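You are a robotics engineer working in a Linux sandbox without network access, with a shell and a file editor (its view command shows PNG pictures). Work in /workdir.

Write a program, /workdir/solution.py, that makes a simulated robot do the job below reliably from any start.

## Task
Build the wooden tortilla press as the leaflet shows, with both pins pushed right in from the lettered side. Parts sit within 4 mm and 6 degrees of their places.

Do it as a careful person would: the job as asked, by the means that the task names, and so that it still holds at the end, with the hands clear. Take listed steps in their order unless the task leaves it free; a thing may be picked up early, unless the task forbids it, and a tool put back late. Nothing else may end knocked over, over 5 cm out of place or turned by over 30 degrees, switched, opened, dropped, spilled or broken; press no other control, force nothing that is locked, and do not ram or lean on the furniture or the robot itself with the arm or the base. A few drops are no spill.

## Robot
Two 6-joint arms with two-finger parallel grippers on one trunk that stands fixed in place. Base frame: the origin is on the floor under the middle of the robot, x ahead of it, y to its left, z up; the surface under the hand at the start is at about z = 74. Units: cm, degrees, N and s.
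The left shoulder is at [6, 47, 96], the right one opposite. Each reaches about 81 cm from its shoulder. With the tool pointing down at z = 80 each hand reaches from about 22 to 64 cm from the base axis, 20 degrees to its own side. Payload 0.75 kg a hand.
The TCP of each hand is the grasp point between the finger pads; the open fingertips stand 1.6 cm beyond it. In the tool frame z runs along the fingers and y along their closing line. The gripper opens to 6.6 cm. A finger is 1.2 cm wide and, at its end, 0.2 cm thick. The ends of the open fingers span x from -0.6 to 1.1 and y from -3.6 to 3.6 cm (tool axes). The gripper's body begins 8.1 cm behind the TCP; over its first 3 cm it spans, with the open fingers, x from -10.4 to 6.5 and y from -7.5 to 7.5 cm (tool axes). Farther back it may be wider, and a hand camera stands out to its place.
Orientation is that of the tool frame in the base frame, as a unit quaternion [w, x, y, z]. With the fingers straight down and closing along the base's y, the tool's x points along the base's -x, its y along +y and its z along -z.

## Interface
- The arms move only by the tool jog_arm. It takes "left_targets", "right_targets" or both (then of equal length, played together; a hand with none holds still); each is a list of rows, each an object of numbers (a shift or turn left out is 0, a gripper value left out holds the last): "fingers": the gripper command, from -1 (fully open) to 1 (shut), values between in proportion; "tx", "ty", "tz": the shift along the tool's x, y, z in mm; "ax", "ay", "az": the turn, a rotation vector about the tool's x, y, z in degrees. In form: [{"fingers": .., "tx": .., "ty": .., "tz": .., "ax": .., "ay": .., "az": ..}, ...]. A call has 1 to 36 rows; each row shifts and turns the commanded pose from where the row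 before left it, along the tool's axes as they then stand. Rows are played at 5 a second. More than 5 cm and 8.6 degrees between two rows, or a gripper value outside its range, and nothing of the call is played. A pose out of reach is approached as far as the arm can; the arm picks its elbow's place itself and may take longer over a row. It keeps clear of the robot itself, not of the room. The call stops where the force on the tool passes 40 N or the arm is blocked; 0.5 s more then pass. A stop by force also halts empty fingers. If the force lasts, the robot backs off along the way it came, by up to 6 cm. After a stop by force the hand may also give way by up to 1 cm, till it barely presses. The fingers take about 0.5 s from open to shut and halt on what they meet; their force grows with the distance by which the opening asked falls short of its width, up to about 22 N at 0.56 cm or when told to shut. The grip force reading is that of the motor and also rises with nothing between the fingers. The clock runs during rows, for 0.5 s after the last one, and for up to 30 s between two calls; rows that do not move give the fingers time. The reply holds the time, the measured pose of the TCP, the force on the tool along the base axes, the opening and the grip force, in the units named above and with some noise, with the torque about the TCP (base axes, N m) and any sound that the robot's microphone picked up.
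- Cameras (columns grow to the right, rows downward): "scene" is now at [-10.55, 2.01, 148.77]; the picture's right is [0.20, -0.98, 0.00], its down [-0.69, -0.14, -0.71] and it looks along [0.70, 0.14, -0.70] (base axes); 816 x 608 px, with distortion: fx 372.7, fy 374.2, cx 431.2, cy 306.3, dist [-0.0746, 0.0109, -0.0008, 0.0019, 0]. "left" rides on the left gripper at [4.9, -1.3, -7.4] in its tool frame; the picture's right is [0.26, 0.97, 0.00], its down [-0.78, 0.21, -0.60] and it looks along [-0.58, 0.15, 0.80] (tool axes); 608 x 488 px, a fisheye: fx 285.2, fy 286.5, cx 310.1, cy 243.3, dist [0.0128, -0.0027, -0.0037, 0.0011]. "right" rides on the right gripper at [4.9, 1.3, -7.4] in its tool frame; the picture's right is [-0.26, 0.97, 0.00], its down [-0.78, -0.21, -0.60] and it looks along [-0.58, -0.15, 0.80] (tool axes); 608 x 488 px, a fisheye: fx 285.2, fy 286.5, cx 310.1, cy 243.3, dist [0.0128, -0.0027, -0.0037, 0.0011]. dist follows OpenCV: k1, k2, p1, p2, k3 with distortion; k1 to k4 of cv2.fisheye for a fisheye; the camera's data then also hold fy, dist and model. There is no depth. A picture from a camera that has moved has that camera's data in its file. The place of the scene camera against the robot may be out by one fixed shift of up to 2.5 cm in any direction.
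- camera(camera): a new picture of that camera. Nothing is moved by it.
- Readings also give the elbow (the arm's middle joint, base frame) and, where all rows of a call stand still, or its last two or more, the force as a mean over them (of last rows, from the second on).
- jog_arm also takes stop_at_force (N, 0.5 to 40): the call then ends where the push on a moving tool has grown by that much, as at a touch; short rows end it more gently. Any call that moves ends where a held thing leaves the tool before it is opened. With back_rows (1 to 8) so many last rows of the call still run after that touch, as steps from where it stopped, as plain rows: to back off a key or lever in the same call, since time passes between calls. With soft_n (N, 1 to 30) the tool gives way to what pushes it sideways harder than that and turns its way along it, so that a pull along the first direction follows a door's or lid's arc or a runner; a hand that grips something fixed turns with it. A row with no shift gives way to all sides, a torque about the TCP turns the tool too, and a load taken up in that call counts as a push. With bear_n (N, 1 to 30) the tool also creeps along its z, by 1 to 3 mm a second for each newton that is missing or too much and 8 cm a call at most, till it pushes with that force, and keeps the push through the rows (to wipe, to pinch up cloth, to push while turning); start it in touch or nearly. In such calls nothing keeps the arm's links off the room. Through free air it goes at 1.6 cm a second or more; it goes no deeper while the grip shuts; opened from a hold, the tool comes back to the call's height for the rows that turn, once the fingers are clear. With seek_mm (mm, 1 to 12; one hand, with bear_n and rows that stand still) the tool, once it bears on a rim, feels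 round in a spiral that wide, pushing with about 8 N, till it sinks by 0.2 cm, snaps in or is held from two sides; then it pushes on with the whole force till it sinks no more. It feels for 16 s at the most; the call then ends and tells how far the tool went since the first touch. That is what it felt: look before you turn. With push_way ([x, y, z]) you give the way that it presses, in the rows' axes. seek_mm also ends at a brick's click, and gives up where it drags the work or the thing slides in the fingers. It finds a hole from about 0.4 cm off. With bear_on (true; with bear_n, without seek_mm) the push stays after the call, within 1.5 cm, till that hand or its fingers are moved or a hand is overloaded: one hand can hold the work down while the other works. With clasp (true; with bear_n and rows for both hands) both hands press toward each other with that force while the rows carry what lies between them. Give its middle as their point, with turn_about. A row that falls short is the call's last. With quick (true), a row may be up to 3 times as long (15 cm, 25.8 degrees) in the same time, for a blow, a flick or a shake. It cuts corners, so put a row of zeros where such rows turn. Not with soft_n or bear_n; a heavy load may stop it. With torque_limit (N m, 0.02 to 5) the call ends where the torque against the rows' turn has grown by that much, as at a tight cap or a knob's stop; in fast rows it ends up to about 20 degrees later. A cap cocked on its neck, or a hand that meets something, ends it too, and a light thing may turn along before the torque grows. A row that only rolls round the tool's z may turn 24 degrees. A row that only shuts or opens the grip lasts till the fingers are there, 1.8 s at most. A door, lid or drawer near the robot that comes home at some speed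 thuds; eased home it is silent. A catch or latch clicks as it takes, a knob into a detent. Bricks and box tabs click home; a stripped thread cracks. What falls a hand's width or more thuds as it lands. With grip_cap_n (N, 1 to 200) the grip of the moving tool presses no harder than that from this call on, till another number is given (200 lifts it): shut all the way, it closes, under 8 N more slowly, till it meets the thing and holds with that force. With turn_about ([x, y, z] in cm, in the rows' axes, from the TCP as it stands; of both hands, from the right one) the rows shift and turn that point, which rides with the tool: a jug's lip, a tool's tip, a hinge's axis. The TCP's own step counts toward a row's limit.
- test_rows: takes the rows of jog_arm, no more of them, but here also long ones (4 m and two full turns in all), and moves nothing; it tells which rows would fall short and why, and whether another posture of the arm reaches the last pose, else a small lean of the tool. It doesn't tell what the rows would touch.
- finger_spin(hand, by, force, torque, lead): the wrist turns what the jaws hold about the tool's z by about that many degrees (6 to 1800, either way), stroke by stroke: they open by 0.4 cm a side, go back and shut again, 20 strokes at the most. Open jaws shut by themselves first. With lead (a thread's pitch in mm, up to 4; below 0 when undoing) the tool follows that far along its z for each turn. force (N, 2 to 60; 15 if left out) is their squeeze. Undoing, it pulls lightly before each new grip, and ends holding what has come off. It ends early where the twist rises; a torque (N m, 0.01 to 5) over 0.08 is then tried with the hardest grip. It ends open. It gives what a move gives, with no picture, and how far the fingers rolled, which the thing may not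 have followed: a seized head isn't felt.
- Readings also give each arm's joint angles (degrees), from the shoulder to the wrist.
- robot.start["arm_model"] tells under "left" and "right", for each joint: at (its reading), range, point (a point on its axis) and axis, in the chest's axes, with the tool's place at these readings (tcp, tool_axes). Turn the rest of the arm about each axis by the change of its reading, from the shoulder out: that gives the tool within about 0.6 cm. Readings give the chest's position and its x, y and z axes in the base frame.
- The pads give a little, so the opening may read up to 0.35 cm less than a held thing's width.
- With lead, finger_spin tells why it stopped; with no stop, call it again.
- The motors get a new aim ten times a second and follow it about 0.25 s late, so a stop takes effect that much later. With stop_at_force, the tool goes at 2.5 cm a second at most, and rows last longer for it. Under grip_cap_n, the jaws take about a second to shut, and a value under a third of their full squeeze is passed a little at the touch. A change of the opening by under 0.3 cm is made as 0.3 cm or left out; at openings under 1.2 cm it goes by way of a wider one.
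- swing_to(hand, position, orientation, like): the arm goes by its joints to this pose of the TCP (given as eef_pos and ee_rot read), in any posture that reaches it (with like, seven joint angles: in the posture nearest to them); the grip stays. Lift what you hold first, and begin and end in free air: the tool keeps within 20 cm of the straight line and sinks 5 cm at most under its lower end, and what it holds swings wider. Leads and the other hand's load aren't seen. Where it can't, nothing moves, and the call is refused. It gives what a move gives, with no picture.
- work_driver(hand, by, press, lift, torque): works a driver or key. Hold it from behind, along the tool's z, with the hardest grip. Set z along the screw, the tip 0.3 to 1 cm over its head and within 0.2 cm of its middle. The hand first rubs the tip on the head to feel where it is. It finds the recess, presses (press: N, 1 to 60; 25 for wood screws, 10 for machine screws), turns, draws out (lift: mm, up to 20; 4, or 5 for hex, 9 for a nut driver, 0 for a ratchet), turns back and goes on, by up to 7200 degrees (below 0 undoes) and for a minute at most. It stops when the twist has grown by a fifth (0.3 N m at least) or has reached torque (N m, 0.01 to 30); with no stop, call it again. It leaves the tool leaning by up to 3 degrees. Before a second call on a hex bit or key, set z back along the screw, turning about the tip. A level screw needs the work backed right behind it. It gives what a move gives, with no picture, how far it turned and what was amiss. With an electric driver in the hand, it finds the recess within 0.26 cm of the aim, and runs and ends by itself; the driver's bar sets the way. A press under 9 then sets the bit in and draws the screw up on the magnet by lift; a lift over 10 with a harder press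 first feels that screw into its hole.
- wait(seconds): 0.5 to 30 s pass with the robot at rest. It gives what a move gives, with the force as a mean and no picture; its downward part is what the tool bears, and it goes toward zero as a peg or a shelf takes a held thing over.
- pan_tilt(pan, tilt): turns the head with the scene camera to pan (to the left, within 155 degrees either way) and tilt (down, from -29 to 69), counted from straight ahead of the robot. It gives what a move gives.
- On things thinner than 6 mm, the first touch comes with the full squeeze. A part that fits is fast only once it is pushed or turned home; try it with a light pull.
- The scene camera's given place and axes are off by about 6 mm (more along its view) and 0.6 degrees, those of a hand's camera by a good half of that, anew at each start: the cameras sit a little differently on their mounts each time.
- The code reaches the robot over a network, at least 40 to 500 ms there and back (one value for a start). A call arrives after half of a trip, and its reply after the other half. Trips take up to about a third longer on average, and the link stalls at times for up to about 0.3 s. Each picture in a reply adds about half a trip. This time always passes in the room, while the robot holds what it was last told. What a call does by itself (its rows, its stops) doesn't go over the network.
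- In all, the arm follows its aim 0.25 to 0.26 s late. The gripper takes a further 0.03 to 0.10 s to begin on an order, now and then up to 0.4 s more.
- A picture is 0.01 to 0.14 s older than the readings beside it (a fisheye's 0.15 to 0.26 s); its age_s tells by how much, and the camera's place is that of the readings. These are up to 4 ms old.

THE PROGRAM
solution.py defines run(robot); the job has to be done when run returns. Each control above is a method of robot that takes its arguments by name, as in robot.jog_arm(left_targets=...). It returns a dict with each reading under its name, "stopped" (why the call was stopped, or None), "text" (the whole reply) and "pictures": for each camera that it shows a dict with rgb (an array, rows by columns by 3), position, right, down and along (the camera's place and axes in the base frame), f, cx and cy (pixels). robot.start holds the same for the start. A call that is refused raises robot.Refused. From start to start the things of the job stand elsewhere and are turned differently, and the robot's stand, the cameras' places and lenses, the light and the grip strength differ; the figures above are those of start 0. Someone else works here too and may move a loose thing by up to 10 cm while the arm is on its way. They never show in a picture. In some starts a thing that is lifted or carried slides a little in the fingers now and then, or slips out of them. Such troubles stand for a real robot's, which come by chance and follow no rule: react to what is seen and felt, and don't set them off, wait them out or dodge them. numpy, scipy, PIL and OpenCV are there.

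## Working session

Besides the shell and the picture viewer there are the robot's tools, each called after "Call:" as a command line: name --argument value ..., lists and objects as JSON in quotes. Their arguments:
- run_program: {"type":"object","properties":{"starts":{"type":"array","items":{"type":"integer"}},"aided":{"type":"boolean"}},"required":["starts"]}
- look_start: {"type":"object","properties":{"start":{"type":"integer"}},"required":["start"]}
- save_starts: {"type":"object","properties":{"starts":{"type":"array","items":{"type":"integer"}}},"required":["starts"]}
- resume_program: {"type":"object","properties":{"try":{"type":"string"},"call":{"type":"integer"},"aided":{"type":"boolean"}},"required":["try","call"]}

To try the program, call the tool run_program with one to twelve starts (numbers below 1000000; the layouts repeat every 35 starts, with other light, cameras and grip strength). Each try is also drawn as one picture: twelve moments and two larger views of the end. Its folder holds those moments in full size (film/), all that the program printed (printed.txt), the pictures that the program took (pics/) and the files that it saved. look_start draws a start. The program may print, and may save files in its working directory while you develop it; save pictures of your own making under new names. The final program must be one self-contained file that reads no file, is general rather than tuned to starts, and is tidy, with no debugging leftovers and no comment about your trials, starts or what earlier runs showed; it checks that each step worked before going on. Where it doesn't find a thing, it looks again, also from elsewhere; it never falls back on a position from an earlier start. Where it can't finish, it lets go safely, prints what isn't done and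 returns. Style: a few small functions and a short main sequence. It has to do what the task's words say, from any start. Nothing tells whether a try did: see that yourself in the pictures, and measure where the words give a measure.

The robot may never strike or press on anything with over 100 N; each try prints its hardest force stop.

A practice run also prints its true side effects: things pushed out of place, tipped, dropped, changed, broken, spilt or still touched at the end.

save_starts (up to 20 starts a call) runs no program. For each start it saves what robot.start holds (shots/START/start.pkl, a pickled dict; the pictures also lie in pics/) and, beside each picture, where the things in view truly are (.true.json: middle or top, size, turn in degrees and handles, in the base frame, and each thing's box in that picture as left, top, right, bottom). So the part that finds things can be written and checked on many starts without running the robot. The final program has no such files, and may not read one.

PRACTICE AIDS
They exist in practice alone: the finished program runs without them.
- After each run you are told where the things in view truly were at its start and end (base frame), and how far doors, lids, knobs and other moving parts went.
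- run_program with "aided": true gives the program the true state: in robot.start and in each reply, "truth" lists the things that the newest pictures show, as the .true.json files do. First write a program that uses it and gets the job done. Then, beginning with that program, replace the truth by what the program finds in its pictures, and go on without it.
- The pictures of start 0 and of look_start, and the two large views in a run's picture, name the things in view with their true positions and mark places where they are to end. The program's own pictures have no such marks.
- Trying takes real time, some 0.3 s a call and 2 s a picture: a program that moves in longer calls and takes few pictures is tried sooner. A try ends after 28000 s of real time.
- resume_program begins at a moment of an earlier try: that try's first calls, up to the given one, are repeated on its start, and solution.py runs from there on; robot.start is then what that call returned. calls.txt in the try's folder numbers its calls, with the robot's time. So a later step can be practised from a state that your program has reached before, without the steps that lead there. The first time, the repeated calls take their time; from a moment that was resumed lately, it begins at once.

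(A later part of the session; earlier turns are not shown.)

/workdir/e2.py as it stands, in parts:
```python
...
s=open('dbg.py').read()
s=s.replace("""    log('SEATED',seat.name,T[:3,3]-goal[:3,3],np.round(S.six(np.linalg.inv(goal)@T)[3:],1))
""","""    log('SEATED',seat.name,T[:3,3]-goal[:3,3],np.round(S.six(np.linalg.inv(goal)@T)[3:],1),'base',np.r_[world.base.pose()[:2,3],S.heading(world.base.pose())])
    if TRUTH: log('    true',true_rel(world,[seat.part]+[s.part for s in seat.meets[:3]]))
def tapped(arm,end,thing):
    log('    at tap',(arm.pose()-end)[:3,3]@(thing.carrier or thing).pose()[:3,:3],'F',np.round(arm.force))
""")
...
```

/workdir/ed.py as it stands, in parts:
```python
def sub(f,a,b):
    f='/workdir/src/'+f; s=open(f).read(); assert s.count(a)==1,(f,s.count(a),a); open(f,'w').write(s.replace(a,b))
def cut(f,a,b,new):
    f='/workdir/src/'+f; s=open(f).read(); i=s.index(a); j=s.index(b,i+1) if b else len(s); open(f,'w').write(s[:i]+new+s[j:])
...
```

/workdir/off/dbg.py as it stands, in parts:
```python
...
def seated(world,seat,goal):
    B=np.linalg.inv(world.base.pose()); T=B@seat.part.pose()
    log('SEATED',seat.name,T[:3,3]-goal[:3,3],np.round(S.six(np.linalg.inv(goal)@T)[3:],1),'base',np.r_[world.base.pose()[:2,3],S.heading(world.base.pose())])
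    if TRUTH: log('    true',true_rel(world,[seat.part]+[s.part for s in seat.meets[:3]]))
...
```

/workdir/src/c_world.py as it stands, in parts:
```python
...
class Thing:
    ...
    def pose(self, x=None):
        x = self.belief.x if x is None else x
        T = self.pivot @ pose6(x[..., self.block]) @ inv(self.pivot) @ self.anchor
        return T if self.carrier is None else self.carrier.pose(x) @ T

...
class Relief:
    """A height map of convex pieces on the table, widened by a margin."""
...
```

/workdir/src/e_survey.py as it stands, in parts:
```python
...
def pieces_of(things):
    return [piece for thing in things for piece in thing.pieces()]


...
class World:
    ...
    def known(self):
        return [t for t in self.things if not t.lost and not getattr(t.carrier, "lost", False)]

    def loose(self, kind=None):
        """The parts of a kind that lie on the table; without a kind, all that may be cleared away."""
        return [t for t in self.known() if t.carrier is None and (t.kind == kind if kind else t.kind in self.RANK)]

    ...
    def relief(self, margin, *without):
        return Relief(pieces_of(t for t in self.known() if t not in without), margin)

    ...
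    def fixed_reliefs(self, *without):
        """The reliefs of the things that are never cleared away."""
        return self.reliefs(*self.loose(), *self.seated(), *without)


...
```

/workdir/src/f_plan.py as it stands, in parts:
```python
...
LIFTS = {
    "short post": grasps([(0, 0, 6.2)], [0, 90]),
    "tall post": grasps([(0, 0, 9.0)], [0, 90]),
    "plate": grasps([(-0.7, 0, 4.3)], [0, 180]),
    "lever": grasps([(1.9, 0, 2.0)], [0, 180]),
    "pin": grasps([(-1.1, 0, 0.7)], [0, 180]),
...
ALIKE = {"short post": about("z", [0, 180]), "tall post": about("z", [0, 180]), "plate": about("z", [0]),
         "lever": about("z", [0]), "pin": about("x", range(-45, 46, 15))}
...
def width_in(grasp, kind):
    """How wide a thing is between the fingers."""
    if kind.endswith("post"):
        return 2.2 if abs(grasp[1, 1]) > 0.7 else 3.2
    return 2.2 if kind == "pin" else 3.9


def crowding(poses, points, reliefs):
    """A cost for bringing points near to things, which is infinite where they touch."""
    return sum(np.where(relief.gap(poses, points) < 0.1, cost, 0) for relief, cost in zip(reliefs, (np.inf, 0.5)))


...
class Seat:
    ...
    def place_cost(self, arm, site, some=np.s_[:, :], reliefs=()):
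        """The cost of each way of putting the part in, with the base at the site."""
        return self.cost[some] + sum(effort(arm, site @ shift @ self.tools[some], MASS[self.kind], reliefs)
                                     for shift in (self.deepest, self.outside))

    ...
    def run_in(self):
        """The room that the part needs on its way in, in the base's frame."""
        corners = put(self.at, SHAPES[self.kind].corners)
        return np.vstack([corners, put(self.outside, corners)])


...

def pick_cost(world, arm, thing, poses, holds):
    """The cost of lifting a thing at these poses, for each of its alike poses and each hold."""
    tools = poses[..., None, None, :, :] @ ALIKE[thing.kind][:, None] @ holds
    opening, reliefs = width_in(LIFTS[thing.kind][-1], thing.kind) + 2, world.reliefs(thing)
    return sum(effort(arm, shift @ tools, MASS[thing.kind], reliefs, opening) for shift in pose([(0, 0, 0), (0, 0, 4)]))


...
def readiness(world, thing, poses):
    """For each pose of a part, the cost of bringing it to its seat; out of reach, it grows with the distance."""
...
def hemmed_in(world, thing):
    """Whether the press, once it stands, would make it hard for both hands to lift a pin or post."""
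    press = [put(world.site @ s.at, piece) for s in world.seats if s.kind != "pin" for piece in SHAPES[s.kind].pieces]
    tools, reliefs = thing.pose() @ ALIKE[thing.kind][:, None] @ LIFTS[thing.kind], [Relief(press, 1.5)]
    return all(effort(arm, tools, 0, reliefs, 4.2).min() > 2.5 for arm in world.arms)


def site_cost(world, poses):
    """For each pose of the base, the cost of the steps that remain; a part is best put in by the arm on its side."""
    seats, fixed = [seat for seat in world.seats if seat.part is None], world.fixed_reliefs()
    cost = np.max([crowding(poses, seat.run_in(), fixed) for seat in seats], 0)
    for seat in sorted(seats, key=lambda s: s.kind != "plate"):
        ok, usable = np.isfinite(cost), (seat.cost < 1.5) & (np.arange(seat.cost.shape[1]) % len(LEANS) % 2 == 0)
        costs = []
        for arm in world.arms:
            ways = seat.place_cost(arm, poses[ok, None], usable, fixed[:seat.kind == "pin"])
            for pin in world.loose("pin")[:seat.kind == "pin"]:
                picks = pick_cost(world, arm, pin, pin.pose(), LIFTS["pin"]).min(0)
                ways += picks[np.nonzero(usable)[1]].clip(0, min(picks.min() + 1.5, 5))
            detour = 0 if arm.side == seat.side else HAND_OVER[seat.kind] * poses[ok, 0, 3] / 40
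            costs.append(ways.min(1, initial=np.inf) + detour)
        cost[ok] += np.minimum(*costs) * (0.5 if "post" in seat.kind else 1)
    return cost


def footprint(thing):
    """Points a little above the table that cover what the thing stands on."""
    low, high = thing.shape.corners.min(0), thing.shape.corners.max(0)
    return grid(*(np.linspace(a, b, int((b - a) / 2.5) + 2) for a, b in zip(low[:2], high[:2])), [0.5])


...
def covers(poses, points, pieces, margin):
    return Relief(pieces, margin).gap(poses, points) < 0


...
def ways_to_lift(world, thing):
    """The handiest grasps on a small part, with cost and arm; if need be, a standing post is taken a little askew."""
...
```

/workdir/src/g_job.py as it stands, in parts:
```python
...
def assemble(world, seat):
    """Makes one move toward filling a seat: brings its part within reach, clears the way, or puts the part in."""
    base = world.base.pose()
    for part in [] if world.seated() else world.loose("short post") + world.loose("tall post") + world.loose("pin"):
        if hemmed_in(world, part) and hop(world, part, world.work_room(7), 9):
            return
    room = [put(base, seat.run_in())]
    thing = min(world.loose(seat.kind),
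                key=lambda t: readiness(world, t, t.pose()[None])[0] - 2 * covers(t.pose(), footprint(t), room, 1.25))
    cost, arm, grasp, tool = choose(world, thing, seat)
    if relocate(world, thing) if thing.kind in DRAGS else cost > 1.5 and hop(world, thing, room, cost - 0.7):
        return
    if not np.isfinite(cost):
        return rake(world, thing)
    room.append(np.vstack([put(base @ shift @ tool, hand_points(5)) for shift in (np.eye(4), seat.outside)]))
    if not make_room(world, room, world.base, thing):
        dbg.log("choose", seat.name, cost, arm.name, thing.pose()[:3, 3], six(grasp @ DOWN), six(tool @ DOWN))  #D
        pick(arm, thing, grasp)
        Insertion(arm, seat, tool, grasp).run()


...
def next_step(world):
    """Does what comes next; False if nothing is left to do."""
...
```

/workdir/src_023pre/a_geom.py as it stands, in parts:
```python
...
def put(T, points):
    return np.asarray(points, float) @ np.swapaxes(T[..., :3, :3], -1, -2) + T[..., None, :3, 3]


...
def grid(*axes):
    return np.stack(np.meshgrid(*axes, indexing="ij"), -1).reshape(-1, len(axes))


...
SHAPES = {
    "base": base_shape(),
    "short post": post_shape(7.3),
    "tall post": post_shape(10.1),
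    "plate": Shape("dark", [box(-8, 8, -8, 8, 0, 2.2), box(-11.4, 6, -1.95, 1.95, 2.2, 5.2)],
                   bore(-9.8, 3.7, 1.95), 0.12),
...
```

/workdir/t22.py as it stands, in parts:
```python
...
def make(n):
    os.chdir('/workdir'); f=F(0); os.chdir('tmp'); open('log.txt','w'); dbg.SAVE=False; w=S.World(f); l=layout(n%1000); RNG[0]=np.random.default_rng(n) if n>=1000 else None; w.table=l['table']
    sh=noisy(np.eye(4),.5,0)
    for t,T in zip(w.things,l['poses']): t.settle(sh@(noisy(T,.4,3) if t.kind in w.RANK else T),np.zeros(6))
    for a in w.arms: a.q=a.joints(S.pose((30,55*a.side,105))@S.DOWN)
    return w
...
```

```bash
cd /workdir; cat src/d_arm.py; cat t22.py; cat off.sh; cat t64.py; cat t57.py; cat build.py
```

```text
# ---------------------------------------------------------------- arms

UPPER, FORE, HAND, BEND = 30.6, 30.0, 20.0, 11.23
LIMITS = np.array([[-170, -80, 12, -170, 5, -173], [170, 81, 160, 170, 124, 173]])
DOWN = about("y", 180)


def forward(side, q):
    """The tool's pose for waist, shoulder, elbow, roll, pitch and spin."""
    T = pose((6, 47 * side, 96))
    for length, axis, angle in zip((0, 0, UPPER, FORE, 0, HAND), "zyyzyz", np.moveaxis(q, -1, 0)):
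        T = T @ pose((0, 0, length)) @ about(axis, angle)
    return T


def backward(side, T):
    """The joints for a tool pose; the elbow is straight where the pose is out of reach."""
    x, y, z = np.moveaxis(T[..., :3, 3] - HAND * T[..., :3, 2] - (6, 47 * side, 96), -1, 0)
    elbow = np.arccos(np.clip((x * x + y * y + z * z - UPPER ** 2 - FORE ** 2) / (2 * UPPER * FORE), -1, 1))
    shoulder = np.arctan2(np.hypot(x, y), z) - np.arctan2(FORE * np.sin(elbow), UPPER + FORE * np.cos(elbow))
    waist, shoulder, elbow = np.degrees([np.arctan2(y, x), shoulder, elbow])
    R = about("y", -shoulder - elbow) @ about("z", -waist) @ T
    wrist = [np.arctan2(R[..., 1, 2], R[..., 0, 2]), np.arccos(R[..., 2, 2].clip(-1, 1)),
             np.arctan2(R[..., 2, 1], -R[..., 2, 0])]
    return np.stack([waist, shoulder, elbow, *np.degrees(wrist)], -1)


def radii(q):
    """How far out the elbow, the wrist and the tool are."""
    _, shoulder, elbow, roll, pitch, _ = np.radians(np.moveaxis(q, -1, 0))
    hand = np.sin(shoulder + elbow) * np.cos(pitch) + np.cos(shoulder + elbow) * np.sin(pitch) * np.cos(roll)
    return np.cumsum([UPPER * np.sin(shoulder), FORE * np.sin(shoulder + elbow), HAND * hand], 0)


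def strain(q, mass=0.0):
    """A cost that grows toward the limits of the joints and of the shoulder's strength, and is infinite beyond."""
    elbow, wrist, tool = radii(q)
    moment = 0.9 * (elbow + wrist) + (0.4 + mass) * tool
    room = np.stack([q[..., 2] - 14, 150 - q[..., 2], 80 - q[..., 1], 110 - abs(q[..., 3]),
                     q[..., 4] - 12, 118 - q[..., 4], 168 - abs(q[..., 5]), 1.3 * (122 - moment)], -1)
    return np.where(room.min(-1) > 0, (np.clip(1 - room / 22, 0, 1) ** 2).sum(-1), np.inf)


def hand_points(opening):
    """Points on the outside of the gripper, in the tool frame."""
    fingers = [(x, s * (opening / 2 + y), z) for s in (-1, 1) for z in np.linspace(1.6, -8, 9)
               for x in (0.17 * z - 0.4, 0.4, 1.3 - 0.25 * max(z, -5)) for y in (0, min(1.1 - 0.55 * z, 3.8))]
    body = grid(np.linspace(-10.4, 6.5, 9), np.linspace(-7.5, 7.5, 8), [-8.1])
    back = grid([-10.4, -2, 6.5], [-7.5, -2.5, 2.5, 7.5], [-11.1, -14])
    return np.vstack([fingers, body, back])


def clearance(some, others):
    """The least gap between two sets of points with radii."""
    return (cdist(some[0], others[0]) - some[1][:, None] - others[1]).min()


class Arm:
    """One arm with its camera. Poses are the true ones, as far as the filter knows them."""
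    SLACK = np.array([0.06, 0.06, 0.06, 0.15, 0.15, 0.15])

    def __init__(self, world, name):
        self.world, self.robot, self.belief, self.name = world, world.robot, world.belief, name
        self.side = 1 if name == "left" else -1
        self.offsets = self.belief.block([1, 0.8, 0.85, 2.4, 1.7, 2.2])
        self.skew = self.belief.block([0.15, 0.15, 0.2, 0.35, 0.35, 0.3])
        self.slack = self.belief.block(self.SLACK)
        self.drift, self.bias, self.load = np.zeros(6), np.zeros((2, 6)), None
        self.mass, self.origin, self.shut = 0.0, None, False
        self.read(self.robot.start)
        self.aim, self.unsure = self.q - self.lag(self.q), True
        self.find_mount(Picture(self.robot.start["pictures"][name]))

    def read(self, reply):
        self.posture = list(map(float, reply[self.name + "_joint angles"]))
        q = np.delete(self.posture, 2)
        q = q * [-self.side, 1, 1, -self.side, 1, -self.side] + [0, BEND, -BEND, 0, 0, 0]
        places = forward(self.side, q + np.vstack([np.zeros(6), 0.1 * np.eye(6)]))[:, :3, 3]
        J = (places[1:] - places[0]).T / 0.1
        self.q = q + J.T @ np.linalg.solve(J @ J.T + 0.2 * np.eye(3), reply[self.name + "_eef_pos"] - places[0])
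        self.opening, self.time = reply[self.name + "_gripper_width"], reply["time"]

    def find_mount(self, picture):
        """Finds the camera's place on the gripper from the fingertips in a picture."""
        self.table_colour = picture.table_colour
        T = inv(picture.pose) @ forward(self.side, self.q)
        prior = np.diag(np.square([0.3, 0.3, 0.4, 0.05, 0.05, 0.05]))
        score, error, _ = fit(picture, finger_shape(self.opening, FINGER[:2]), T, prior)
        dbg.log(self.name, "mount", score, error)  #D
        self.mount = inv(T @ pose(error[:3] * (score > 0.7)))

    def pose(self, x=None):
        x = self.belief.x if x is None else x
        return forward(self.side, self.q + x[..., self.offsets]) @ pose6(x[..., self.skew] + x[..., self.slack])

    def joints(self, T):
        """The readings at which the tool is at T."""
        x = self.belief.x
        return backward(self.side, T @ inv(pose6(x[self.skew] + x[self.slack]))) - x[self.offsets]

    def other(self):
        return self.world.arms[self.side > 0]

    def solids(self, T):
        """What the hand hides things with, at the tool pose T."""
        return [(finger_shape(min(self.opening + 0.55, OPEN), FINGER), T), (GRIPPER, T)]

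    def look(self):
        picture = Picture(dbg.truth(self.robot.camera(camera=self.name))["pictures"][self.name], self.table_colour)
        other = self.other().solids(inv(self.pose() @ self.mount) @ self.other().pose())
        return View(self.world, picture, lambda x: self.pose(x) @ self.mount, self.solids(inv(self.mount))[:1] + other)

    def lag(self, q):
        """Reading less command of each joint: friction and sag, for the way in which it last went."""
        upper, fore = np.sin(np.radians([q[1], q[1] + q[2]]))
        rising = [-0.12, -0.1 + 0.36 * upper + 0.22 * fore, 0.15, -0.15, -0.17, -0.1] + self.bias[1]
        falling = [0.13, 0.22 + 1.44 * upper + 0.96 * fore, 0.68, 0.12, 0.27, 0.1] + self.bias[0]
        elbow, _, tool = radii(q)
        sag = self.mass * np.array([0, 0.045 * tool, 0.05 * (tool - elbow), 0, 0, 0])
        return falling + (rising - falling) * (self.drift + 1) / 2 + sag

    def play(self, rows, free=True):
        slack = self.SLACK * (1 if free and self.mass < 0.3 else 2.5)
        for start in range(0, len(rows), 36):
            reply = self.robot.jog_arm(**{self.name + "_targets": rows[start:start + 36]})
            before = self.q
            self.read(reply)
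            self.belief.fade(self.slack, slack, 0.93 * np.exp(-abs(self.q - before).max() / 25))
            dbg.moved(self, reply)  #D
            if reply["stopped"]:
                self.aim, self.unsure = self.q, True
                raise Trouble(f"the {self.name} arm was stopped: {reply['stopped']}")

    def follow(self, way, speed, free=True):
        """Goes through these joint readings, at most speed cm a row, and makes up for the joints' lag."""
        way = np.vstack([self.q, way.clip(*LIMITS)])
        tools = forward(self.side, way)
        steps = six(inv(tools[:-1]) @ tools[1:])
        lengths = np.maximum(norm(steps[:, :3], axis=1), abs(np.diff(way, axis=0)).max(1) / 2) + 1e-6
        marks = np.r_[0, np.cumsum(lengths)]
        ramp = np.arange(1, int(marks[-1] / speed + 0.7 * min(marks[-1], 4)) + 2)
        pace = np.cumsum(np.minimum(np.minimum(ramp, ramp[::-1]), 3))
        rows, last = [], self.q
        for q in np.array([np.interp(pace / pace[-1] * marks[-1], marks, joint) for joint in way.T]).T:
            self.drift = np.clip(self.drift + (q - last) / 0.08, -1, 1)
            last, before, self.aim = q, forward(self.side, self.aim), q - self.lag(q)
            step = six(inv(before) @ forward(self.side, self.aim))
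            parts = int(max(norm(step[:3]) / 4.8, norm(step[3:]) / 8.3)) + 1
            stops = before @ pose6(np.outer(np.arange(parts + 1) / parts, step))
            rows += [dict(zip(("tx", "ty", "tz", "ax", "ay", "az"), map(float, row * (10, 10, 10, 1, 1, 1))))
                     for row in six(inv(stops[:-1]) @ stops[1:])]
        self.play(rows + [{"tx": 0.0}], free)
        dbg.followed(self, last, free)  #D
        if abs(self.q - last).max() > 6:
            self.aim = (self.q - self.lag(self.q)).clip(*LIMITS)
            self.swing()
            raise Trouble(f"the {self.name} arm did not get there")
        if free:
            self.bias += np.array([self.drift == -1, self.drift == 1]) * 0.4 * np.clip(self.q - last, -1, 1)

    def slide(self, *poses, speed=1.0, free=True):
        """Straight moves through these poses."""
        legs = [between(A, B) for A, B in zip([self.pose(), *poses], poses)]
        self.follow(self.joints(np.vstack(legs)), speed, free)

    def reach(self, T, within=0.12, point=(0, 0, 0), tries=5, free=True):
        """A straight move, repeated till a point of the tool is this near its place."""
        for _ in range(tries):
            self.slide(T, free=free)
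            miss = norm(put(T, [point]) - put(self.pose(), [point]))
            dbg.log("    reach", miss)  #D
            if miss < within:
                return

    def hull(self):
        """Points on the gripper and on what it holds."""
        points = hand_points(self.opening)
        if self.load is None:
            return points
        shape = self.load.shape
        return np.vstack([points, put(inv(self.pose()) @ self.load.pose(), [*shape.points[::6], *shape.corners])])

    def route(self, T):
        """Joint readings that lead up, over what is in the way and down to T, and their gap to the other arm."""
        here, hull, relief = self.pose(), self.hull(), self.world.relief(1.5, self.load)
        routes, other = [], self.other().outside(self.other().q)
        for drawn_in in np.outer([0, 1, 2], [0, -10, 18, 0, -8, 0]):
            for level in np.arange(min(here[2, 3], T[2, 3], 118), 120, 1.5):
                up, down = (self.joints(between(P, raised(P, max(level - P[2, 3], 0)))) for P in (here, T))
                across = np.linspace(up[-1], down[-1], 40) + np.outer(np.sin(np.linspace(0, np.pi, 40)), drawn_in)
                if relief.gap(forward(self.side, across.clip(*LIMITS) + self.belief.x[self.offsets]), hull).min() > 1:
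                    break
            way = np.vstack([up, across, down[::-1], self.joints(T)])
            routes.append((way, clearance(self.outside(way[::3]), other)))
            if routes[-1][1] > 3:
                break
        return max(routes, key=lambda route: route[1])

    def travel(self, T):
        self.follow(self.route(T)[0], 3.5 if self.load is None else 2.5)

    def outside(self, q):
        """Points on the hand and inside the wrist and forearm for these readings, and the arm's radius at each."""
        q = np.reshape(q, (-1, 6)) + self.belief.x[self.offsets]
        tools, hand = forward(self.side, q), np.vstack([hand_points(OPEN), (0, 0, -15)])
        elbow = put(pose((6, 47 * self.side, 96)) @ about("z", q[:, 0]) @ about("y", q[:, 1]), [(0, 0, UPPER)])
        wrist = put(tools, [(0, 0, -HAND)])
        points = np.concatenate([put(tools, hand), wrist + np.linspace(0, 1, 7)[:, None] * (elbow - wrist)], 1)
        return points.reshape(-1, 3), np.tile(np.r_[np.zeros(len(hand) - 1), np.full(8, 4.0)], len(q))

    def grip(self, opening):
        self.shut = opening == 0
        self.play([{"fingers": float(np.clip(1 - 2 * opening / OPEN, -1, 1))}, {"tx": 0.0}])

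    def bear(self, load):
        """Takes on a load or none; the arm bends a little differently then."""
        mass = MASS[load.kind] if load else 0.0
        self.belief.loosen(self.slack, 8 * (mass - self.mass) * self.SLACK)
        self.load, self.mass = load, mass

    def holds(self):
        """Whether the load is still between the fingers."""
        if self.load:
            self.grip(0)
        return self.load is not None and self.opening > 1.5

    def swing(self):
        """Swings to the aim, near as it is, so that the commanded pose is known for certain."""
        aim = forward(self.side, self.aim)
        turn = np.roll(Rotation.from_matrix(aim[:3, :3]).as_quat(), 1)
        self.read(self.robot.swing_to(hand=self.name, position=aim[:3, 3].tolist(), orientation=turn.tolist(),
                                      like=self.posture))
        self.bias[:], self.unsure = 0, False

    def park(self):
        """Goes out of the way."""
        T = pose((30, 55 * self.side, 105)) @ DOWN
        if norm(self.pose()[:3, 3] - T[:3, 3]) > 4:
            self.travel(T)
        if self.unsure:
            self.swing()
# offline planner test: vision always succeeds, things follow the plan
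import solution as S, dbg, lib0, numpy as np, os, time, sys, t16
from multiprocessing import Pool
dbg.S=S; OUT=[]; CS=[]
class F(t16.Fake):
    def camera(s,camera): return dict(truth=s.tr,pictures=s.start['pictures'])
    def pan_tilt(s,**k): pass
RNG=[None]
def noisy(T,a,b):
    if RNG[0] is None: return T
    r=RNG[0].normal(size=3); return S.pose((a*r[0],a*r[1],0))@S.pose(T[:3,3])@S.about('z',b*r[2])@S.pose(-T[:3,3])@T
def drag(arm,thing,grasp,route): route=[noisy(route[-1],.4,2)]; thing.settle(route[-1],np.zeros(6)); OUT.append('D:%s/%s(%.0f,%.0f,%.0f)'%(thing.kind[:2],arm.name[0],*route[-1][:2,3],S.heading(route[-1])))
def pick(arm,thing,grasp): arm.load=thing; arm.g=np.linalg.inv(S.squaring(grasp))@grasp
def set_down(arm,spot): OUT.append('H:%s/%s'%(arm.load.kind[0],arm.name[0])); arm.load.settle(noisy(spot,.2,2),np.zeros(6)); arm.load=None
def shove(thing,arm,a,b,rise=0):
    T=thing.pose(); p=(np.linalg.inv(T)@a@S.pose((.4,0,1.58)))[:3,3]; d=T[:3,:3].T@(b-a)[:3,3]; dy=np.sign(d[1])*max(abs(d[1])-1,0); c=7.5**2
    k=dy/(c+p[0]**2); thing.settle(S.pose(-0.4*(b-a)[:3,3])@T@S.pose((0,k*c,0),(0,0,np.degrees(k*p[0]))),np.zeros(6)); OUT.append('R:'+thing.kind); return np.zeros(3)
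def run(ins):
    arm,seat=ins.arm,ins.seat; th=arm.load; w=arm.world; c=S.choose(w,th,seat)[0]; q=arm.q
    T=ins.target(seat.gates[0]+1.6); arm.q=arm.joints(T@arm.g); th.settle(T,np.zeros(6),arm); note=''
    if seat.meets:
        ins.call_watcher(); note+='' if ins.watched else ' NOWATCH'
    arm.q=q; th.settle(w.base.pose()@ins.goal,np.zeros(6),w.base); seat.part=th; arm.load=None
    for off in ([seat.out*0.5,seat.out*5.7][:1+(seat.kind=="pin")] if seat.kind not in S.DRAGS else [(0,.3,0),(0,-.3,0)]):
        th.settle(w.base.pose()@S.pose(off)@ins.goal,np.zeros(6),w.base)
        if not S.plan_poke(w,seat): note+=" NOPOKE"
    th.settle(w.base.pose()@ins.goal,np.zeros(6),w.base)
    w.base.settle(noisy(w.base.pose(),.15,.7),np.zeros(6))
    CS.append('%.1f%s%s'%(c,arm.name[0],note))
def gb(w): w.site=w.base.pose(); w.lettered=1
S.drag,S.pick,S.set_down,S.shove,S.Insertion.run,S.get_bearings=drag,pick,set_down,shove,run,gb
S.survey=S.withdraw=lambda w:0; S.inspect=lambda w:setattr(w,"inspected",True); S.see=lambda *a:0
S.go_and_see=lambda arm,*a:S.vantage(arm,*a) is not None
import pickle
LAY=pickle.load(open('/workdir/tmp/layouts.pkl','rb'))
def layout(n):
    if n<35: return LAY[n]
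    rng=np.random.default_rng(n); known=[l for l in LAY.values() if l['table'][1,0]==110]
    org=lambda l:np.array([l['table'][0,0],l['table'][:,1].mean(),0])
    o=np.array([rng.uniform(21,33),rng.uniform(-4,22),0]); K=["base","leaflet","pin rest","plate","lever",*["tall post","short post","pin"]*2]
    while True:
        poses=[None]*11; pieces=[]
        for i in (1,2,0,3,4,5,6,8,9):
            for _ in range(200):
                l=known[rng.integers(len(known))]; T=l['poses'][i]; c=T[:3,3]*(1,1,0)
                M=S.pose(c-org(l)+o+np.r_[rng.normal(size=2)*(2 if i!=1 else 1),0])@S.about('z',rng.normal()*(3 if i==1 else 8 if i==2 else 25))@S.pose(-c)
                th=S.Thing(S.Belief(),K[i]); th.settle(M@T,np.zeros(6)); p=S.put(M@T,S.footprint(th))
                m=S.put(M@T,[th.shape.middle])[0]
                if (i==1 or min(np.hypot(m[0]-6,m[1]-47*q) for q in(1,-1))<(68 if i==2 else 71.5)) and p[:,0].min()>o[0]+1.5 and abs(p[:,1]-o[1]).max()<58 and not S.covers(M@T,S.footprint(th),pieces,2.5): break
            else: break
            poses[i]=M@T; pieces+=th.pieces()
            if i==2: poses[7],poses[10]=M@l['poses'][7],M@l['poses'][10]; pieces+=[S.put(poses[k],q) for k in (7,10) for q in S.SHAPES['pin'].pieces]
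        else: return dict(poses=poses,table=np.array([[o[0],o[1]-61],[110,o[1]+61]]).round().astype(int))
def make(n):
    os.chdir('/workdir'); f=F(0); os.chdir('tmp'); open('log.txt','w'); dbg.SAVE=False; w=S.World(f); l=layout(n%1000); RNG[0]=np.random.default_rng(n) if n>=1000 else None; w.table=l['table']
    sh=noisy(np.eye(4),.5,0)
    for t,T in zip(w.things,l['poses']): t.settle(sh@(noisy(T,.4,3) if t.kind in w.RANK else T),np.zeros(6))
    for a in w.arms: a.q=a.joints(S.pose((30,55*a.side,105))@S.DOWN)
    return w
def one(n):
    t=time.time(); w=make(n); OUT.clear(); CS.clear()
    if any(t.lost for t in w.things): return '%d missing %s'%(n,[t.kind for t in w.things if t.lost])
    try:
        for i in range(40):
            if not S.next_step(w): break
    except S.Trouble as e: OUT.append('TROUBLE '+str(e))
    return ' '.join(map(str,[n,'rest(%.0f,%.0f)'%tuple(w.things[2].pose()[:2,3]),'%.0fs'%(time.time()-t),*OUT,'|',*CS]))
if __name__=='__main__':
    with Pool(2) as p:
        for o in p.imap(one,list(map(int,sys.argv[1:]))): print(o,flush=True)
#!/bin/bash
# off.sh OUT N... : offline planner on a frozen copy, in the background
o=$1; shift; cd /workdir; mkdir -p off; cp solution.py dbg.py lib0.py t16.py t22.py off/; cd off
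sed -i "s#os.chdir('tmp'); open('log.txt','w')#os.chdir('off'); open('log.txt','w')#" t22.py
nohup nice -n 19 python3 t22.py "$@" > ../tmp/$o.txt 2>&1 &
# runs the offline planner for some steps and draws the table from above
import t22,solution as S,sys,time,numpy as np,cv2
def draw(w,title):
    im=np.full((95*4,150*4,3),255,np.uint8); P=lambda p:np.int32(np.c_[(75-p[:,1])*4,(105-p[:,0])*4])
    for side in 1,-1:
        for r in 58,68: cv2.circle(im,tuple(P(np.array([[6,47*side]]))[0].tolist()),r*4,(200,200,200),1)
    (x0,y0),(x1,y1)=w.table; cv2.polylines(im,[P(np.array([[x0,y0],[x0,y1],[x1,y1],[x1,y0]]))],True,(0,0,0))
    for t in w.known():
        for pc in t.shape.pieces: cv2.fillConvexPoly(im,cv2.convexHull(P(S.put(t.pose(),pc))),{'base':(30,60,120),'plate':(60,90,160),'lever':(60,200,230),'pin':(0,0,0),'pin rest':(0,160,0),'leaflet':(180,180,180),'tall post':(255,0,0),'short post':(255,0,255)}[t.kind])
    cv2.putText(im,title,(5,20),0,0.6,(0,0,0),1); return im
def one(a):
    n,steps=map(int,a.split(':')); w=t22.make(n); t22.OUT.clear(); L=[]; S.dbg.log=lambda *a:L.append(' '.join('%.2f'%x if isinstance(x,float) else str(x) for x in a)); first=draw(w,str(n))
    try:
        for i in range(steps):
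            if not S.next_step(w): break
    except S.Trouble as e: L.append('TROUBLE '+str(e))
    return np.hstack([first,draw(w,'%d after'%n)]),'== %d %s\n'%(n,' '.join(t22.OUT))+'\n'.join(l[:170] for l in L[-5:] if 'vantage' not in l)
if __name__=='__main__':
    from multiprocessing import Pool
    R=Pool(2).map(one,sys.argv[1:],1); cv2.imwrite('/workdir/tmp/v.jpg',np.vstack([r[0] for r in R])); print('\n'.join(r[1] for r in R))
import t22, solution as S, numpy as np, sys, pickle, glob
np.set_printoptions(precision=1,suppress=True,linewidth=220)
n=int(sys.argv[1]); w=t22.make(n if len(sys.argv)<3 else n%35)
if len(sys.argv)>2:
    st=pickle.load(open('/workdir/tmp/ck/%d_%s.pkl'%(n,sys.argv[2]),'rb')); obj=w.things+w.arms
    for o,d in zip(obj,st['things']+st['arms']): o.__dict__.update(d)
    for t,c in zip(w.things,st['carriers']): t.carrier=None if c is None else obj[c]
    for s,p in zip(w.seats,st['parts']): s.part=None if p is None else obj[p]
    w.belief.x,w.belief.P=st['x'],st['P']; w.__dict__.update(st['world'])
if __name__=='__main__':
  print([(t.kind,np.round(t.pose()[:2,3]),round(float(S.heading(t.pose())))) for t in w.things if t.kind in('base','pin rest','pin','leaflet')],w.table)
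  xs=np.arange(32,60,2.); ys=np.arange(-10,25,2.); print(xs)
  yaws=np.arange(-150,-29,15)
  P=S.on_table(*S.grid(xs,ys,yaws).T); c=S.rest_cost(w,w.base,P,[]).reshape(len(xs),len(ys),-1); 
  for j,y in enumerate(ys): print('%3d'%y,' '.join('%4.1f/%-4d'%(c[i,j].min(),yaws[c[i,j].argmin()]) if np.isfinite(c[i,j].min()) else '   -     ' for i in range(len(xs))))
import glob,re,sys
s=''.join(open(f).read() for f in sorted(glob.glob('/workdir/src/[a-z]_*.py')))
if 'final' in sys.argv:
    s=''.join(l for l in s.splitlines(True) if not l.rstrip().endswith('#D'))
    s=s.replace('#F ','')
    s=re.sub(r'dbg\.truth\((.*?\))\)',r'\1',s)
    assert 'dbg' not in s
else:
    s=s.replace('import cv2\n','import os; os.environ["OMP_NUM_THREADS"]=os.environ["OPENBLAS_NUM_THREADS"]="1"; import sys; sys.path.insert(0,"/workdir"); import dbg\nimport cv2\n',1)
open('/workdir/solution.py','w').write(s); print(len(s.splitlines()),'lines')
```

```bash
cd /workdir; python3 build.py; python3 t64.py 1000:12 1014:4
```

```text
1806 lines
== 1000 H:t/r H:s/l D:ba/l(40,11,-97)
choose tall post 1 0.10 right [ 39.13 -10.67  74.  ] [  0.39   0.     9.1    0.   -15.     0.  ] [  9.41   3.15  10.3   23.49  -0.   178.46]
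choose tall post 2 0.02 right [ 29.75 -14.07  73.95] [ -0.4    0.     9.03   7.85  -0.   179.83] [  9.4   -3.15  10.23   7.85  -0.   179.83]
plan plate here 0.01 best 0.01
choose plate 0.01 left [44.46 49.78 74.  ] [ -1.1   0.    4.3   0.   -0.  180. ] [ -1.1   0.    7.1   0.   -0.  180. ]
TROUBLE the pin can't be moved to a better place
== 1014 H:t/l H:t/l H:t/r
  onward 7.60
hop tall post left 0.09 inf [28.96 33.91] [32.96 41.91] [ 0.   0.4  9.   0.  -0.  90. ]
plan base here 12.79 best 5.21
  onward 7.60
hop tall post right 0.57 inf [33.61 -4.48] [ 29.61 -12.48] [ 0.4  0.   9.   0.  -0.   0. ]
```

View /workdir/tmp/v.jpg

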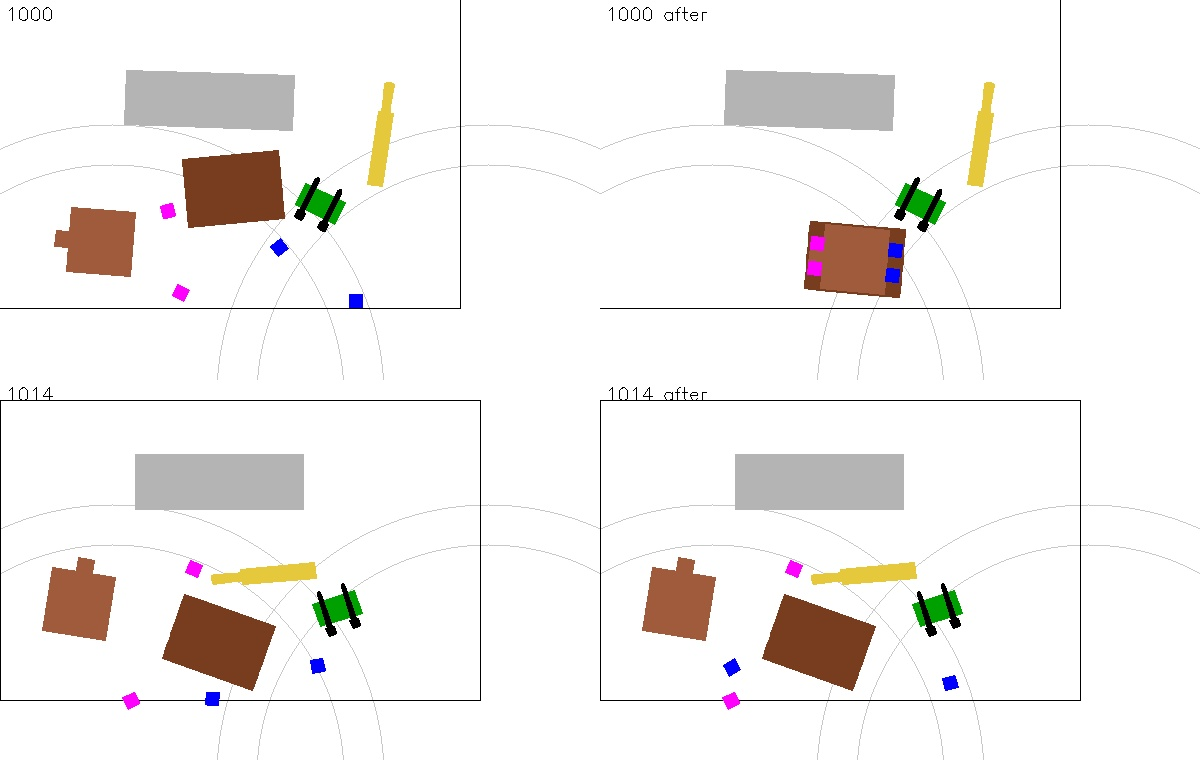

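```bash
cd /workdir; cat > t65.py <<'E'
import t22, solution as S, numpy as np, sys
np.set_printoptions(precision=2,suppress=True,linewidth=200)
n=int(sys.argv[1]); w=t22.make(n)
def show(tag):
    for p in w.loose('pin'):
        seat=[s for s in w.seats if s.kind=='pin' and s.part is None][0]
        r=[]
        for a in w.arms:
            pk=S.pick_cost(w,a,p,p.pose(),S.LIFTS['pin']).min(0); pl=seat.place_cost(a,w.site,reliefs=w.fixed_reliefs(p)).min(0)
            r.append('%s pick %.2f place %.2f both %.2f'%(a.name,pk.min(),pl.min(),(pk+pl).min()))
        print(tag,p.pose()[:3,3],r,'ready',S.readiness(w,p,p.pose()[None]),'hem',S.hemmed_in(w,p))
try:
    for i in range(30):
        if not S.next_step(w): break
        if len(w.seated()) in (0,5): show(str(i)+' '+str(len(w.seated())))
except S.Trouble as e: print(e)
print(t22.OUT)
E
python3 t65.py 1000; python3 t57.py 1000
```

```text
0 0 [52.06 -0.44 76.2 ] ['left pick inf place 0.00 both inf', 'right pick 2.52 place inf both inf'] ready [9.28] hem False
0 0 [49.26 -6.14 76.2 ] ['left pick inf place 0.00 both inf', 'right pick 0.58 place inf both inf'] ready [9.71] hem False
1 0 [52.06 -0.44 76.2 ] ['left pick 1.07 place 2.70 both inf', 'right pick 1.84 place 0.00 both 1.98'] ready [2.03] hem False
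1 0 [49.26 -6.14 76.2 ] ['left pick 1.40 place 2.70 both inf', 'right pick 0.87 place 0.00 both 0.92'] ready [1.11] hem False
2 0 [52.06 -0.44 76.2 ] ['left pick 1.07 place 0.00 both 1.75', 'right pick 1.84 place inf both inf'] ready [1.75] hem False
2 0 [49.26 -6.14 76.2 ] ['left pick 1.40 place 0.00 both 2.04', 'right pick 0.87 place inf both inf'] ready [2.04] hem False
3 0 [52.06 -0.44 76.2 ] ['left pick 1.06 place 0.00 both 1.60', 'right pick 1.84 place inf both inf'] ready [1.65] hem False
3 0 [49.26 -6.14 76.2 ] ['left pick 1.44 place 0.00 both 2.04', 'right pick 0.87 place inf both inf'] ready [2.04] hem False
8 5 [52.06 -0.44 76.2 ] ['left pick inf place 0.00 both inf', 'right pick inf place inf both inf'] ready [9.28] hem False
8 5 [49.26 -6.14 76.2 ] ['left pick inf place 0.00 both inf', 'right pick 0.59 place inf both inf'] ready [9.71] hem False
the pin can't be moved to a better place
['H:t/r', 'H:s/l', 'D:ba/l(40,11,-97)']
[('base', array([58., 17.]), -85), ('leaflet', array([73., 23.]), -2), ('pin rest', array([54., -5.]), -116), ('pin', array([52., -0.]), -26), ('pin', array([49., -6.]), -26)] [[ 28 -40]
 [110  84]]
[32. 34. 36. 38. 40. 42. 44. 46. 48. 50. 52. 54. 56. 58.]
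-10    -         -         -         -         -         -         -         -         -         -         -         -         -         -     
 -8    -         -         -         -         -         -         -         -         -         -         -         -         -         -     
 -6    -         -         -         -         -         -         -         -         -         -         -         -         -         -     
 -4    -         -         -         -         -         -         -         -         -         -         -         -         -         -     
 -2    -         -         -         -         -         -         -         -         -         -         -         -         -         -     
  0    -         -         -         -         -         -         -         -         -         -         -         -         -         -     
  2    -         -         -         -         -         -         -         -         -         -         -         -         -         -     
  4    -         -         -         -      18.1/-120    -         -         -         -         -         -         -         -         -     
  6    -         -         -      15.5/-150  9.8/-105 16.3/-120    -         -         -         -         -         -         -         -     
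  8    -         -         -       8.3/-90  11.1/-105 12.8/-135    -         -         -         -         -         -         -         -     
 10    -         -         -      10.5/-90  10.8/-90  12.5/-135 12.8/-135 14.7/-135    -         -         -         -         -         -     
 12    -         -         -      10.3/-90  11.0/-105 11.4/-105 13.4/-135 16.1/-135 19.4/-135    -         -         -         -         -     
 14    -         -         -      10.9/-90  11.6/-105 12.3/-105 15.4/-135 16.8/-120 19.6/-135 22.8/-135    -         -         -         -     
 16    -         -         -      12.7/-90  13.2/-105 15.1/-105 15.8/-120 16.9/-120 17.9/-105 22.4/-135 26.0/-150    -         -         -     
 18    -         -         -      14.5/-90  15.0/-90  15.4/-105 15.9/-105 16.9/-105 17.5/-105 19.5/-120 20.9/-120 26.5/-60  27.3/-75  29.9/-60 
 20    -         -         -      14.7/-90  15.2/-90  15.6/-105 16.1/-105 16.8/-105 17.5/-105 18.9/-105 20.7/-105 23.6/-105 26.2/-75  29.1/-60 
 22    -         -         -      15.1/-90  15.9/-90  16.0/-105 16.6/-105 17.4/-105 18.3/-105 20.2/-105 22.0/-105 24.1/-90  25.9/-90  28.8/-75 
 24    -         -         -      15.7/-90  16.4/-90  16.8/-105 17.9/-105 18.9/-90  20.0/-90  20.9/-105 22.2/-105 24.0/-90  25.8/-90  29.1/-75 
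```

```bash
cd /workdir; cat ed.py; python3 - <<'E'
from ed import *
sub(F,'''def pick_cost(world, arm, thing, poses, holds):
    """The cost of lifting a thing at these poses, for each of its alike poses and each hold."""
    tools = poses[..., None, None, :, :] @ ALIKE[thing.kind][:, None] @ holds
    opening, reliefs = width_in(LIFTS[thing.kind][-1], thing.kind) + 2, world.reliefs(thing)
''','''def pick_cost(world, arm, thing, poses, holds, reliefs=None):
    """The cost of lifting a thing at these poses, for each of its alike poses and each hold."""
    tools = poses[..., None, None, :, :] @ ALIKE[thing.kind][:, None] @ holds
    opening, reliefs = width_in(LIFTS[thing.kind][-1], thing.kind) + 2, reliefs or world.reliefs(thing)
''')
cut(F,'    tools, reliefs = thing.pose() @ ALIKE[thing.kind][:, None] @ LIFTS[thing.kind], [Relief(press, 1.5)]','\n\ndef site_cost','''    reliefs = [Relief(press, 1.5), world.relief(0.25, thing)]
    return all(pick_cost(world, arm, thing, thing.pose(), LIFTS[thing.kind], reliefs).min() > 5 for arm in world.arms)
''')
E
grep -n -A8 "^def hemmed_in" src/f_plan.py
```

```text
def sub(f,a,b):
    f='/workdir/src/'+f; s=open(f).read(); assert s.count(a)==1,(f,s.count(a),a); open(f,'w').write(s.replace(a,b))
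def cut(f,a,b,new):
    f='/workdir/src/'+f; s=open(f).read(); i=s.index(a); j=s.index(b,i+1) if b else len(s); open(f,'w').write(s[:i]+new+s[j:])
A,B,C,D,E,F,G='a_geom.py b_vision.py c_world.py d_arm.py e_survey.py f_plan.py g_job.py'.split()
153:def hemmed_in(world, thing):
154-    """Whether the press, once it stands, would make it hard for both hands to lift a pin or post."""
155-    press = [put(world.site @ s.at, piece) for s in world.seats if s.kind != "pin" for piece in SHAPES[s.kind].pieces]
156-    reliefs = [Relief(press, 1.5), world.relief(0.25, thing)]
157-    return all(pick_cost(world, arm, thing, thing.pose(), LIFTS[thing.kind], reliefs).min() > 5 for arm in world.arms)
158-
159-
160-def site_cost(world, poses):
161-    """For each pose of the base, the cost of the steps that remain; a part is best put in by the arm on its side."""
```

```bash
cd /workdir; python3 - <<'E'
from ed import *
cut(F,'    press = [put(world.site @ s.at, piece) for s in world.seats if s.kind != "pin"','\n\ndef site_cost','''    press = [put(world.site @ shift @ seat.at, piece) for shift in pose(grid([-1, 1], [-1, 1], [0.5]))
             for seat in world.seats if seat.kind != "pin" for piece in SHAPES[seat.kind].pieces]
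    reliefs = [Relief(press + pieces_of(t for t in world.known() if t is not thing), 0.25)]
    return all(pick_cost(world, arm, thing, thing.pose(), LIFTS[thing.kind], reliefs).min() > 5 for arm in world.arms)
''')
sub(F,'''    """For each pose of the base, the cost of the steps that remain; a part is best put in by the arm on its side."""
    seats, fixed = [seat for seat in world.seats if seat.part is None], world.fixed_reliefs()
    cost = np.max([crowding(poses, seat.run_in(), fixed) for seat in seats], 0)
''','''    """For each pose of the base, the cost of the steps that remain; its lettered side had best face the robot."""
    seats, fixed = [seat for seat in world.seats if seat.part is None], world.fixed_reliefs()
    cost = np.max([crowding(poses, seat.run_in(), fixed) for seat in seats], 0) + 3 * (1 - poses[:, 0, 1])
''')
sub(G,'''    thing = min(world.loose(seat.kind),
                key=lambda t: readiness(world, t, t.pose()[None])[0] - 2 * covers(t.pose(), footprint(t), room, 1.25))
''','''    thing = min(world.loose(seat.kind), key=lambda t: (
        not ways_to_lift(world, t), readiness(world, t, t.pose()[None])[0] - 2 * covers(t.pose(), footprint(t), room, 1.25)))
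''')
E
python3 build.py; timeout 570 python3 t22.py 1000 2000 3000 4000 5000 6000 1014 2014 3014 4014 5014 6014
```

```text
1807 lines
1000 rest(54,-5) 58s H:t/r H:s/l D:ba/l(40,11,-97) H:p/l D:le/r(56,-31,143) | 0.0l 0.0l 0.1r 0.0r 0.0l 0.6l 1.2r 0.6r
2000 rest(55,-4) 53s H:t/r D:ba/l(41,11,-95) H:p/l H:p/l D:le/r(57,-28,143) | 0.0l 0.0l 0.2r 0.0r 0.0l 0.5l 1.5r 0.9l
3000 rest(54,-5) 54s H:t/r D:ba/l(41,11,-95) H:p/l H:p/l D:le/r(60,-27,149) | 0.0l 0.0l 0.1r 0.0r 0.0l 0.7l 1.2r 1.0l
4000 rest(54,-5) 47s H:t/r D:ba/l(39,11,-99) H:p/l D:le/r(57,-31,144) | 0.0l 0.0l 0.1r 0.0r 0.0l 1.4l 1.0r 1.1r
5000 rest(54,-6) 52s H:t/r D:ba/l(40,7,-98) D:ba/l(39,12,-100) H:p/l D:le/r(58,-30,148) | 0.0l 0.0l 0.1r 0.0r 0.0l 0.1l 0.9r 1.1r
6000 rest(53,-4) 40s H:t/r D:ba/l(38,14,-96) H:p/l D:le/r(56,-30,142) | 0.0l 0.0l 0.2r 0.0r 0.0l 0.0l 1.5r 1.1r
1014 rest(48,-9) 33s D:ba/l(39,14,-92) H:p/r D:le/l(55,31,-70) | 0.1l 0.8l 0.1l 0.1r 0.0l 1.1l 0.0l 0.5r
2014 rest(48,-8) 33s D:ba/l(39,16,-96) H:p/r D:le/l(56,33,-69) | 0.0l 0.6l 0.0l 0.1r 0.0l 0.7l 0.0l 0.5r
3014 rest(47,-9) 47s D:ba/l(38,12,-104) D:ba/l(40,12,-102) H:p/r H:p/r D:le/l(57,37,-62) | 0.0l 0.8l 0.1r 0.0l 0.0l 1.3l 0.0l 0.1r
4014 rest(48,-9) 34s D:ba/l(40,14,-105) H:t/r H:p/r D:le/l(57,38,-64) | 0.1l 0.8l 0.1l 0.1l 0.0l 0.5l 0.0l 1.0r
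5014 rest(49,-9) 34s D:ba/l(39,12,-92) H:p/r D:le/l(56,32,-69) | 0.1l 0.1l 0.2r 0.0l 0.0l 1.4l 0.0l 0.5r
6014 rest(47,-9) 33s D:ba/l(40,14,-101) H:p/r D:le/l(56,34,-54) | 0.0l 0.8l 0.1l 0.1r 0.0l 0.4l 0.0l 1.0r
```

```bash
cd /workdir; ./off.sh n2 $(seq 1001 1013) $(seq 1015 1034) $(seq 2001 2013) $(seq 2015 2034); sleep 570; cat tmp/n2.txt
```

```text
1001 rest(46,-32) 56s H:t/r H:s/l D:ba/r(41,2,-71) D:pl/l(54,33,-69) R:lever D:le/r(58,-31,114) | 0.0l 0.0l 0.1r 0.0r 0.6l 0.7r 0.5r 0.5r
1002 rest(39,-37) 43s H:s/l H:s/l D:ba/l(41,1,-84) | 0.0l 0.0l 0.0r 0.0r 2.1l 0.7r 0.4r 0.5r
1003 rest(55,-38) 52s H:s/l H:t/r D:ba/r(42,3,-78) R:lever D:le/r(42,-34,-93) | 0.0l 0.1l 0.0r 0.0r 0.7l 0.6r 0.2r 0.5r
1004 rest(34,-12) 33s D:ba/l(41,12,-100) H:t/l H:p/l D:le/r(55,-19,-103) | 0.1l 0.5l 0.2r 0.0l 0.0l 0.8l 1.7r 0.5r
1005 rest(50,-21) 53s H:s/l D:ba/l(42,5,-91) D:pl/l(55,39,-56) R:lever D:le/r(60,-34,-128) | 0.0l 0.0l 0.0r 0.0r 0.3l 1.0r 0.4r 0.5r
1006 rest(60,-31) 36s H:s/l D:ba/r(41,-4,-72) D:pl/l(48,33,71) D:le/r(38,-35,132) | 0.0l 0.0l 0.0r 0.0r 2.1l 0.6r 0.0r 0.5r
1007 rest(48,-32) 60s D:ba/r(44,-6,-26) H:s/l D:ba/l(42,2,-86) D:pl/l(48,34,-87) D:le/r(62,-33,-100) | 0.0l 0.0l 0.0r 0.0r 0.9l 0.7r 0.4r 0.5r
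1008 rest(49,-20) 45s D:ba/l(53,-0,-172) H:s/l D:ba/r(41,3,-81) D:le/r(59,-30,-119) | 0.0l 0.0l 0.0r 0.0r 0.4l 0.7r 0.1r 0.5r
1009 rest(35,-12) 65s H:t/r D:ba/l(41,13,-83) D:ba/l(41,11,-84) R:lever | 0.0l 0.0l 0.4r 0.1r 0.2l 1.0l 2.3r 0.5r
1010 rest(51,-33) 43s H:t/r D:ba/r(41,3,-93) D:pl/l(48,36,-119) D:le/r(36,-34,-90) | 0.5l 0.0l 0.0r 0.0r 0.7l 0.8r 0.1r 0.5r
1011 rest(41,-22) 52s H:t/r D:ba/l(40,3,-93) D:pl/l(54,40,58) R:lever D:le/r(54,-33,83) | 0.0l 0.0l 0.0r 0.0r 0.6l 0.8r 0.2r 0.5r
1012 rest(45,-17) 29s D:pl/l(54,38,-66) R:lever D:le/r(47,-36,31) | 0.0l 0.7l 0.0r 0.0r 0.2l 1.7r 0.5r 0.5r
1013 rest(46,-39) 56s D:ba/r(42,2,-5) D:pl/l(56,37,37) D:ba/l(42,2,-81) D:le/r(61,-32,144) | 0.0l 0.0l 0.0r 0.0r 0.9l 0.6r 0.2r 0.5r
1015 rest(51,-19) 82s H:t/r H:t/r H:t/r D:le/r(34,-30,87) D:ba/l(42,6,-83) | 0.0l 0.0l 0.1r 0.0r 0.5l 0.9r 0.8r 0.5r
1016 rest(47,-22) 20s D:ba/l(41,4,-85) H:t/l R:lever D:le/r(48,-37,-3) | 0.0l 0.0l 0.0r 0.0r 0.8l 0.7r 0.3r 0.5r
1017 rest(47,-39) 40s H:s/l D:ba/l(41,3,-90) R:lever D:le/r(59,-35,118) | 0.0l 0.0l 0.0r 0.0r 1.5l 0.8r 0.2r 0.5r
1018 rest(52,-20) 38s H:t/r D:ba/l(43,6,-88) D:pl/l(49,40,-146) D:le/r(64,-38,-137) | 0.0l 0.0l 0.1r 0.7r 0.3l 1.3r 0.6r 0.5r
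1019 rest(49,-25) 62s H:t/r H:t/r D:ba/r(42,2,-80) H:s/l R:lever R:lever D:le/r(37,-35,-56) | 0.0l 0.0l 0.0r 0.0r 0.8l 0.6r 0.2r 0.5r
1020 rest(48,-17) 80s H:s/l D:ba/l(39,8,-75) H:s/l H:s/l D:ba/l(38,7,-89) H:t/r H:t/r | 0.0l 0.0l 0.0r 0.0r 0.0l 1.7r 0.8r 0.5r
1021 rest(43,-24) 42s D:ba/l(41,4,-91) H:s/l D:pl/l(47,38,-173) R:lever D:le/r(55,-33,90) | 0.0l 0.0l 0.0r 1.1r 0.4l 0.8r 0.5r 0.5r
1022 rest(50,-27) 51s H:t/r D:ba/l(41,5,-90) D:pl/l(49,40,-160) D:le/r(37,-34,-69) | 0.0l 0.0l 0.0r 0.2r 0.3l 0.9r 0.2r 0.5r
1023 rest(40,-24) 53s H:t/r H:s/l H:t/r D:ba/r(41,3,-92) | 0.0l 0.0l 0.0r 0.0r 1.5l 0.8r 0.5r 0.5r
```

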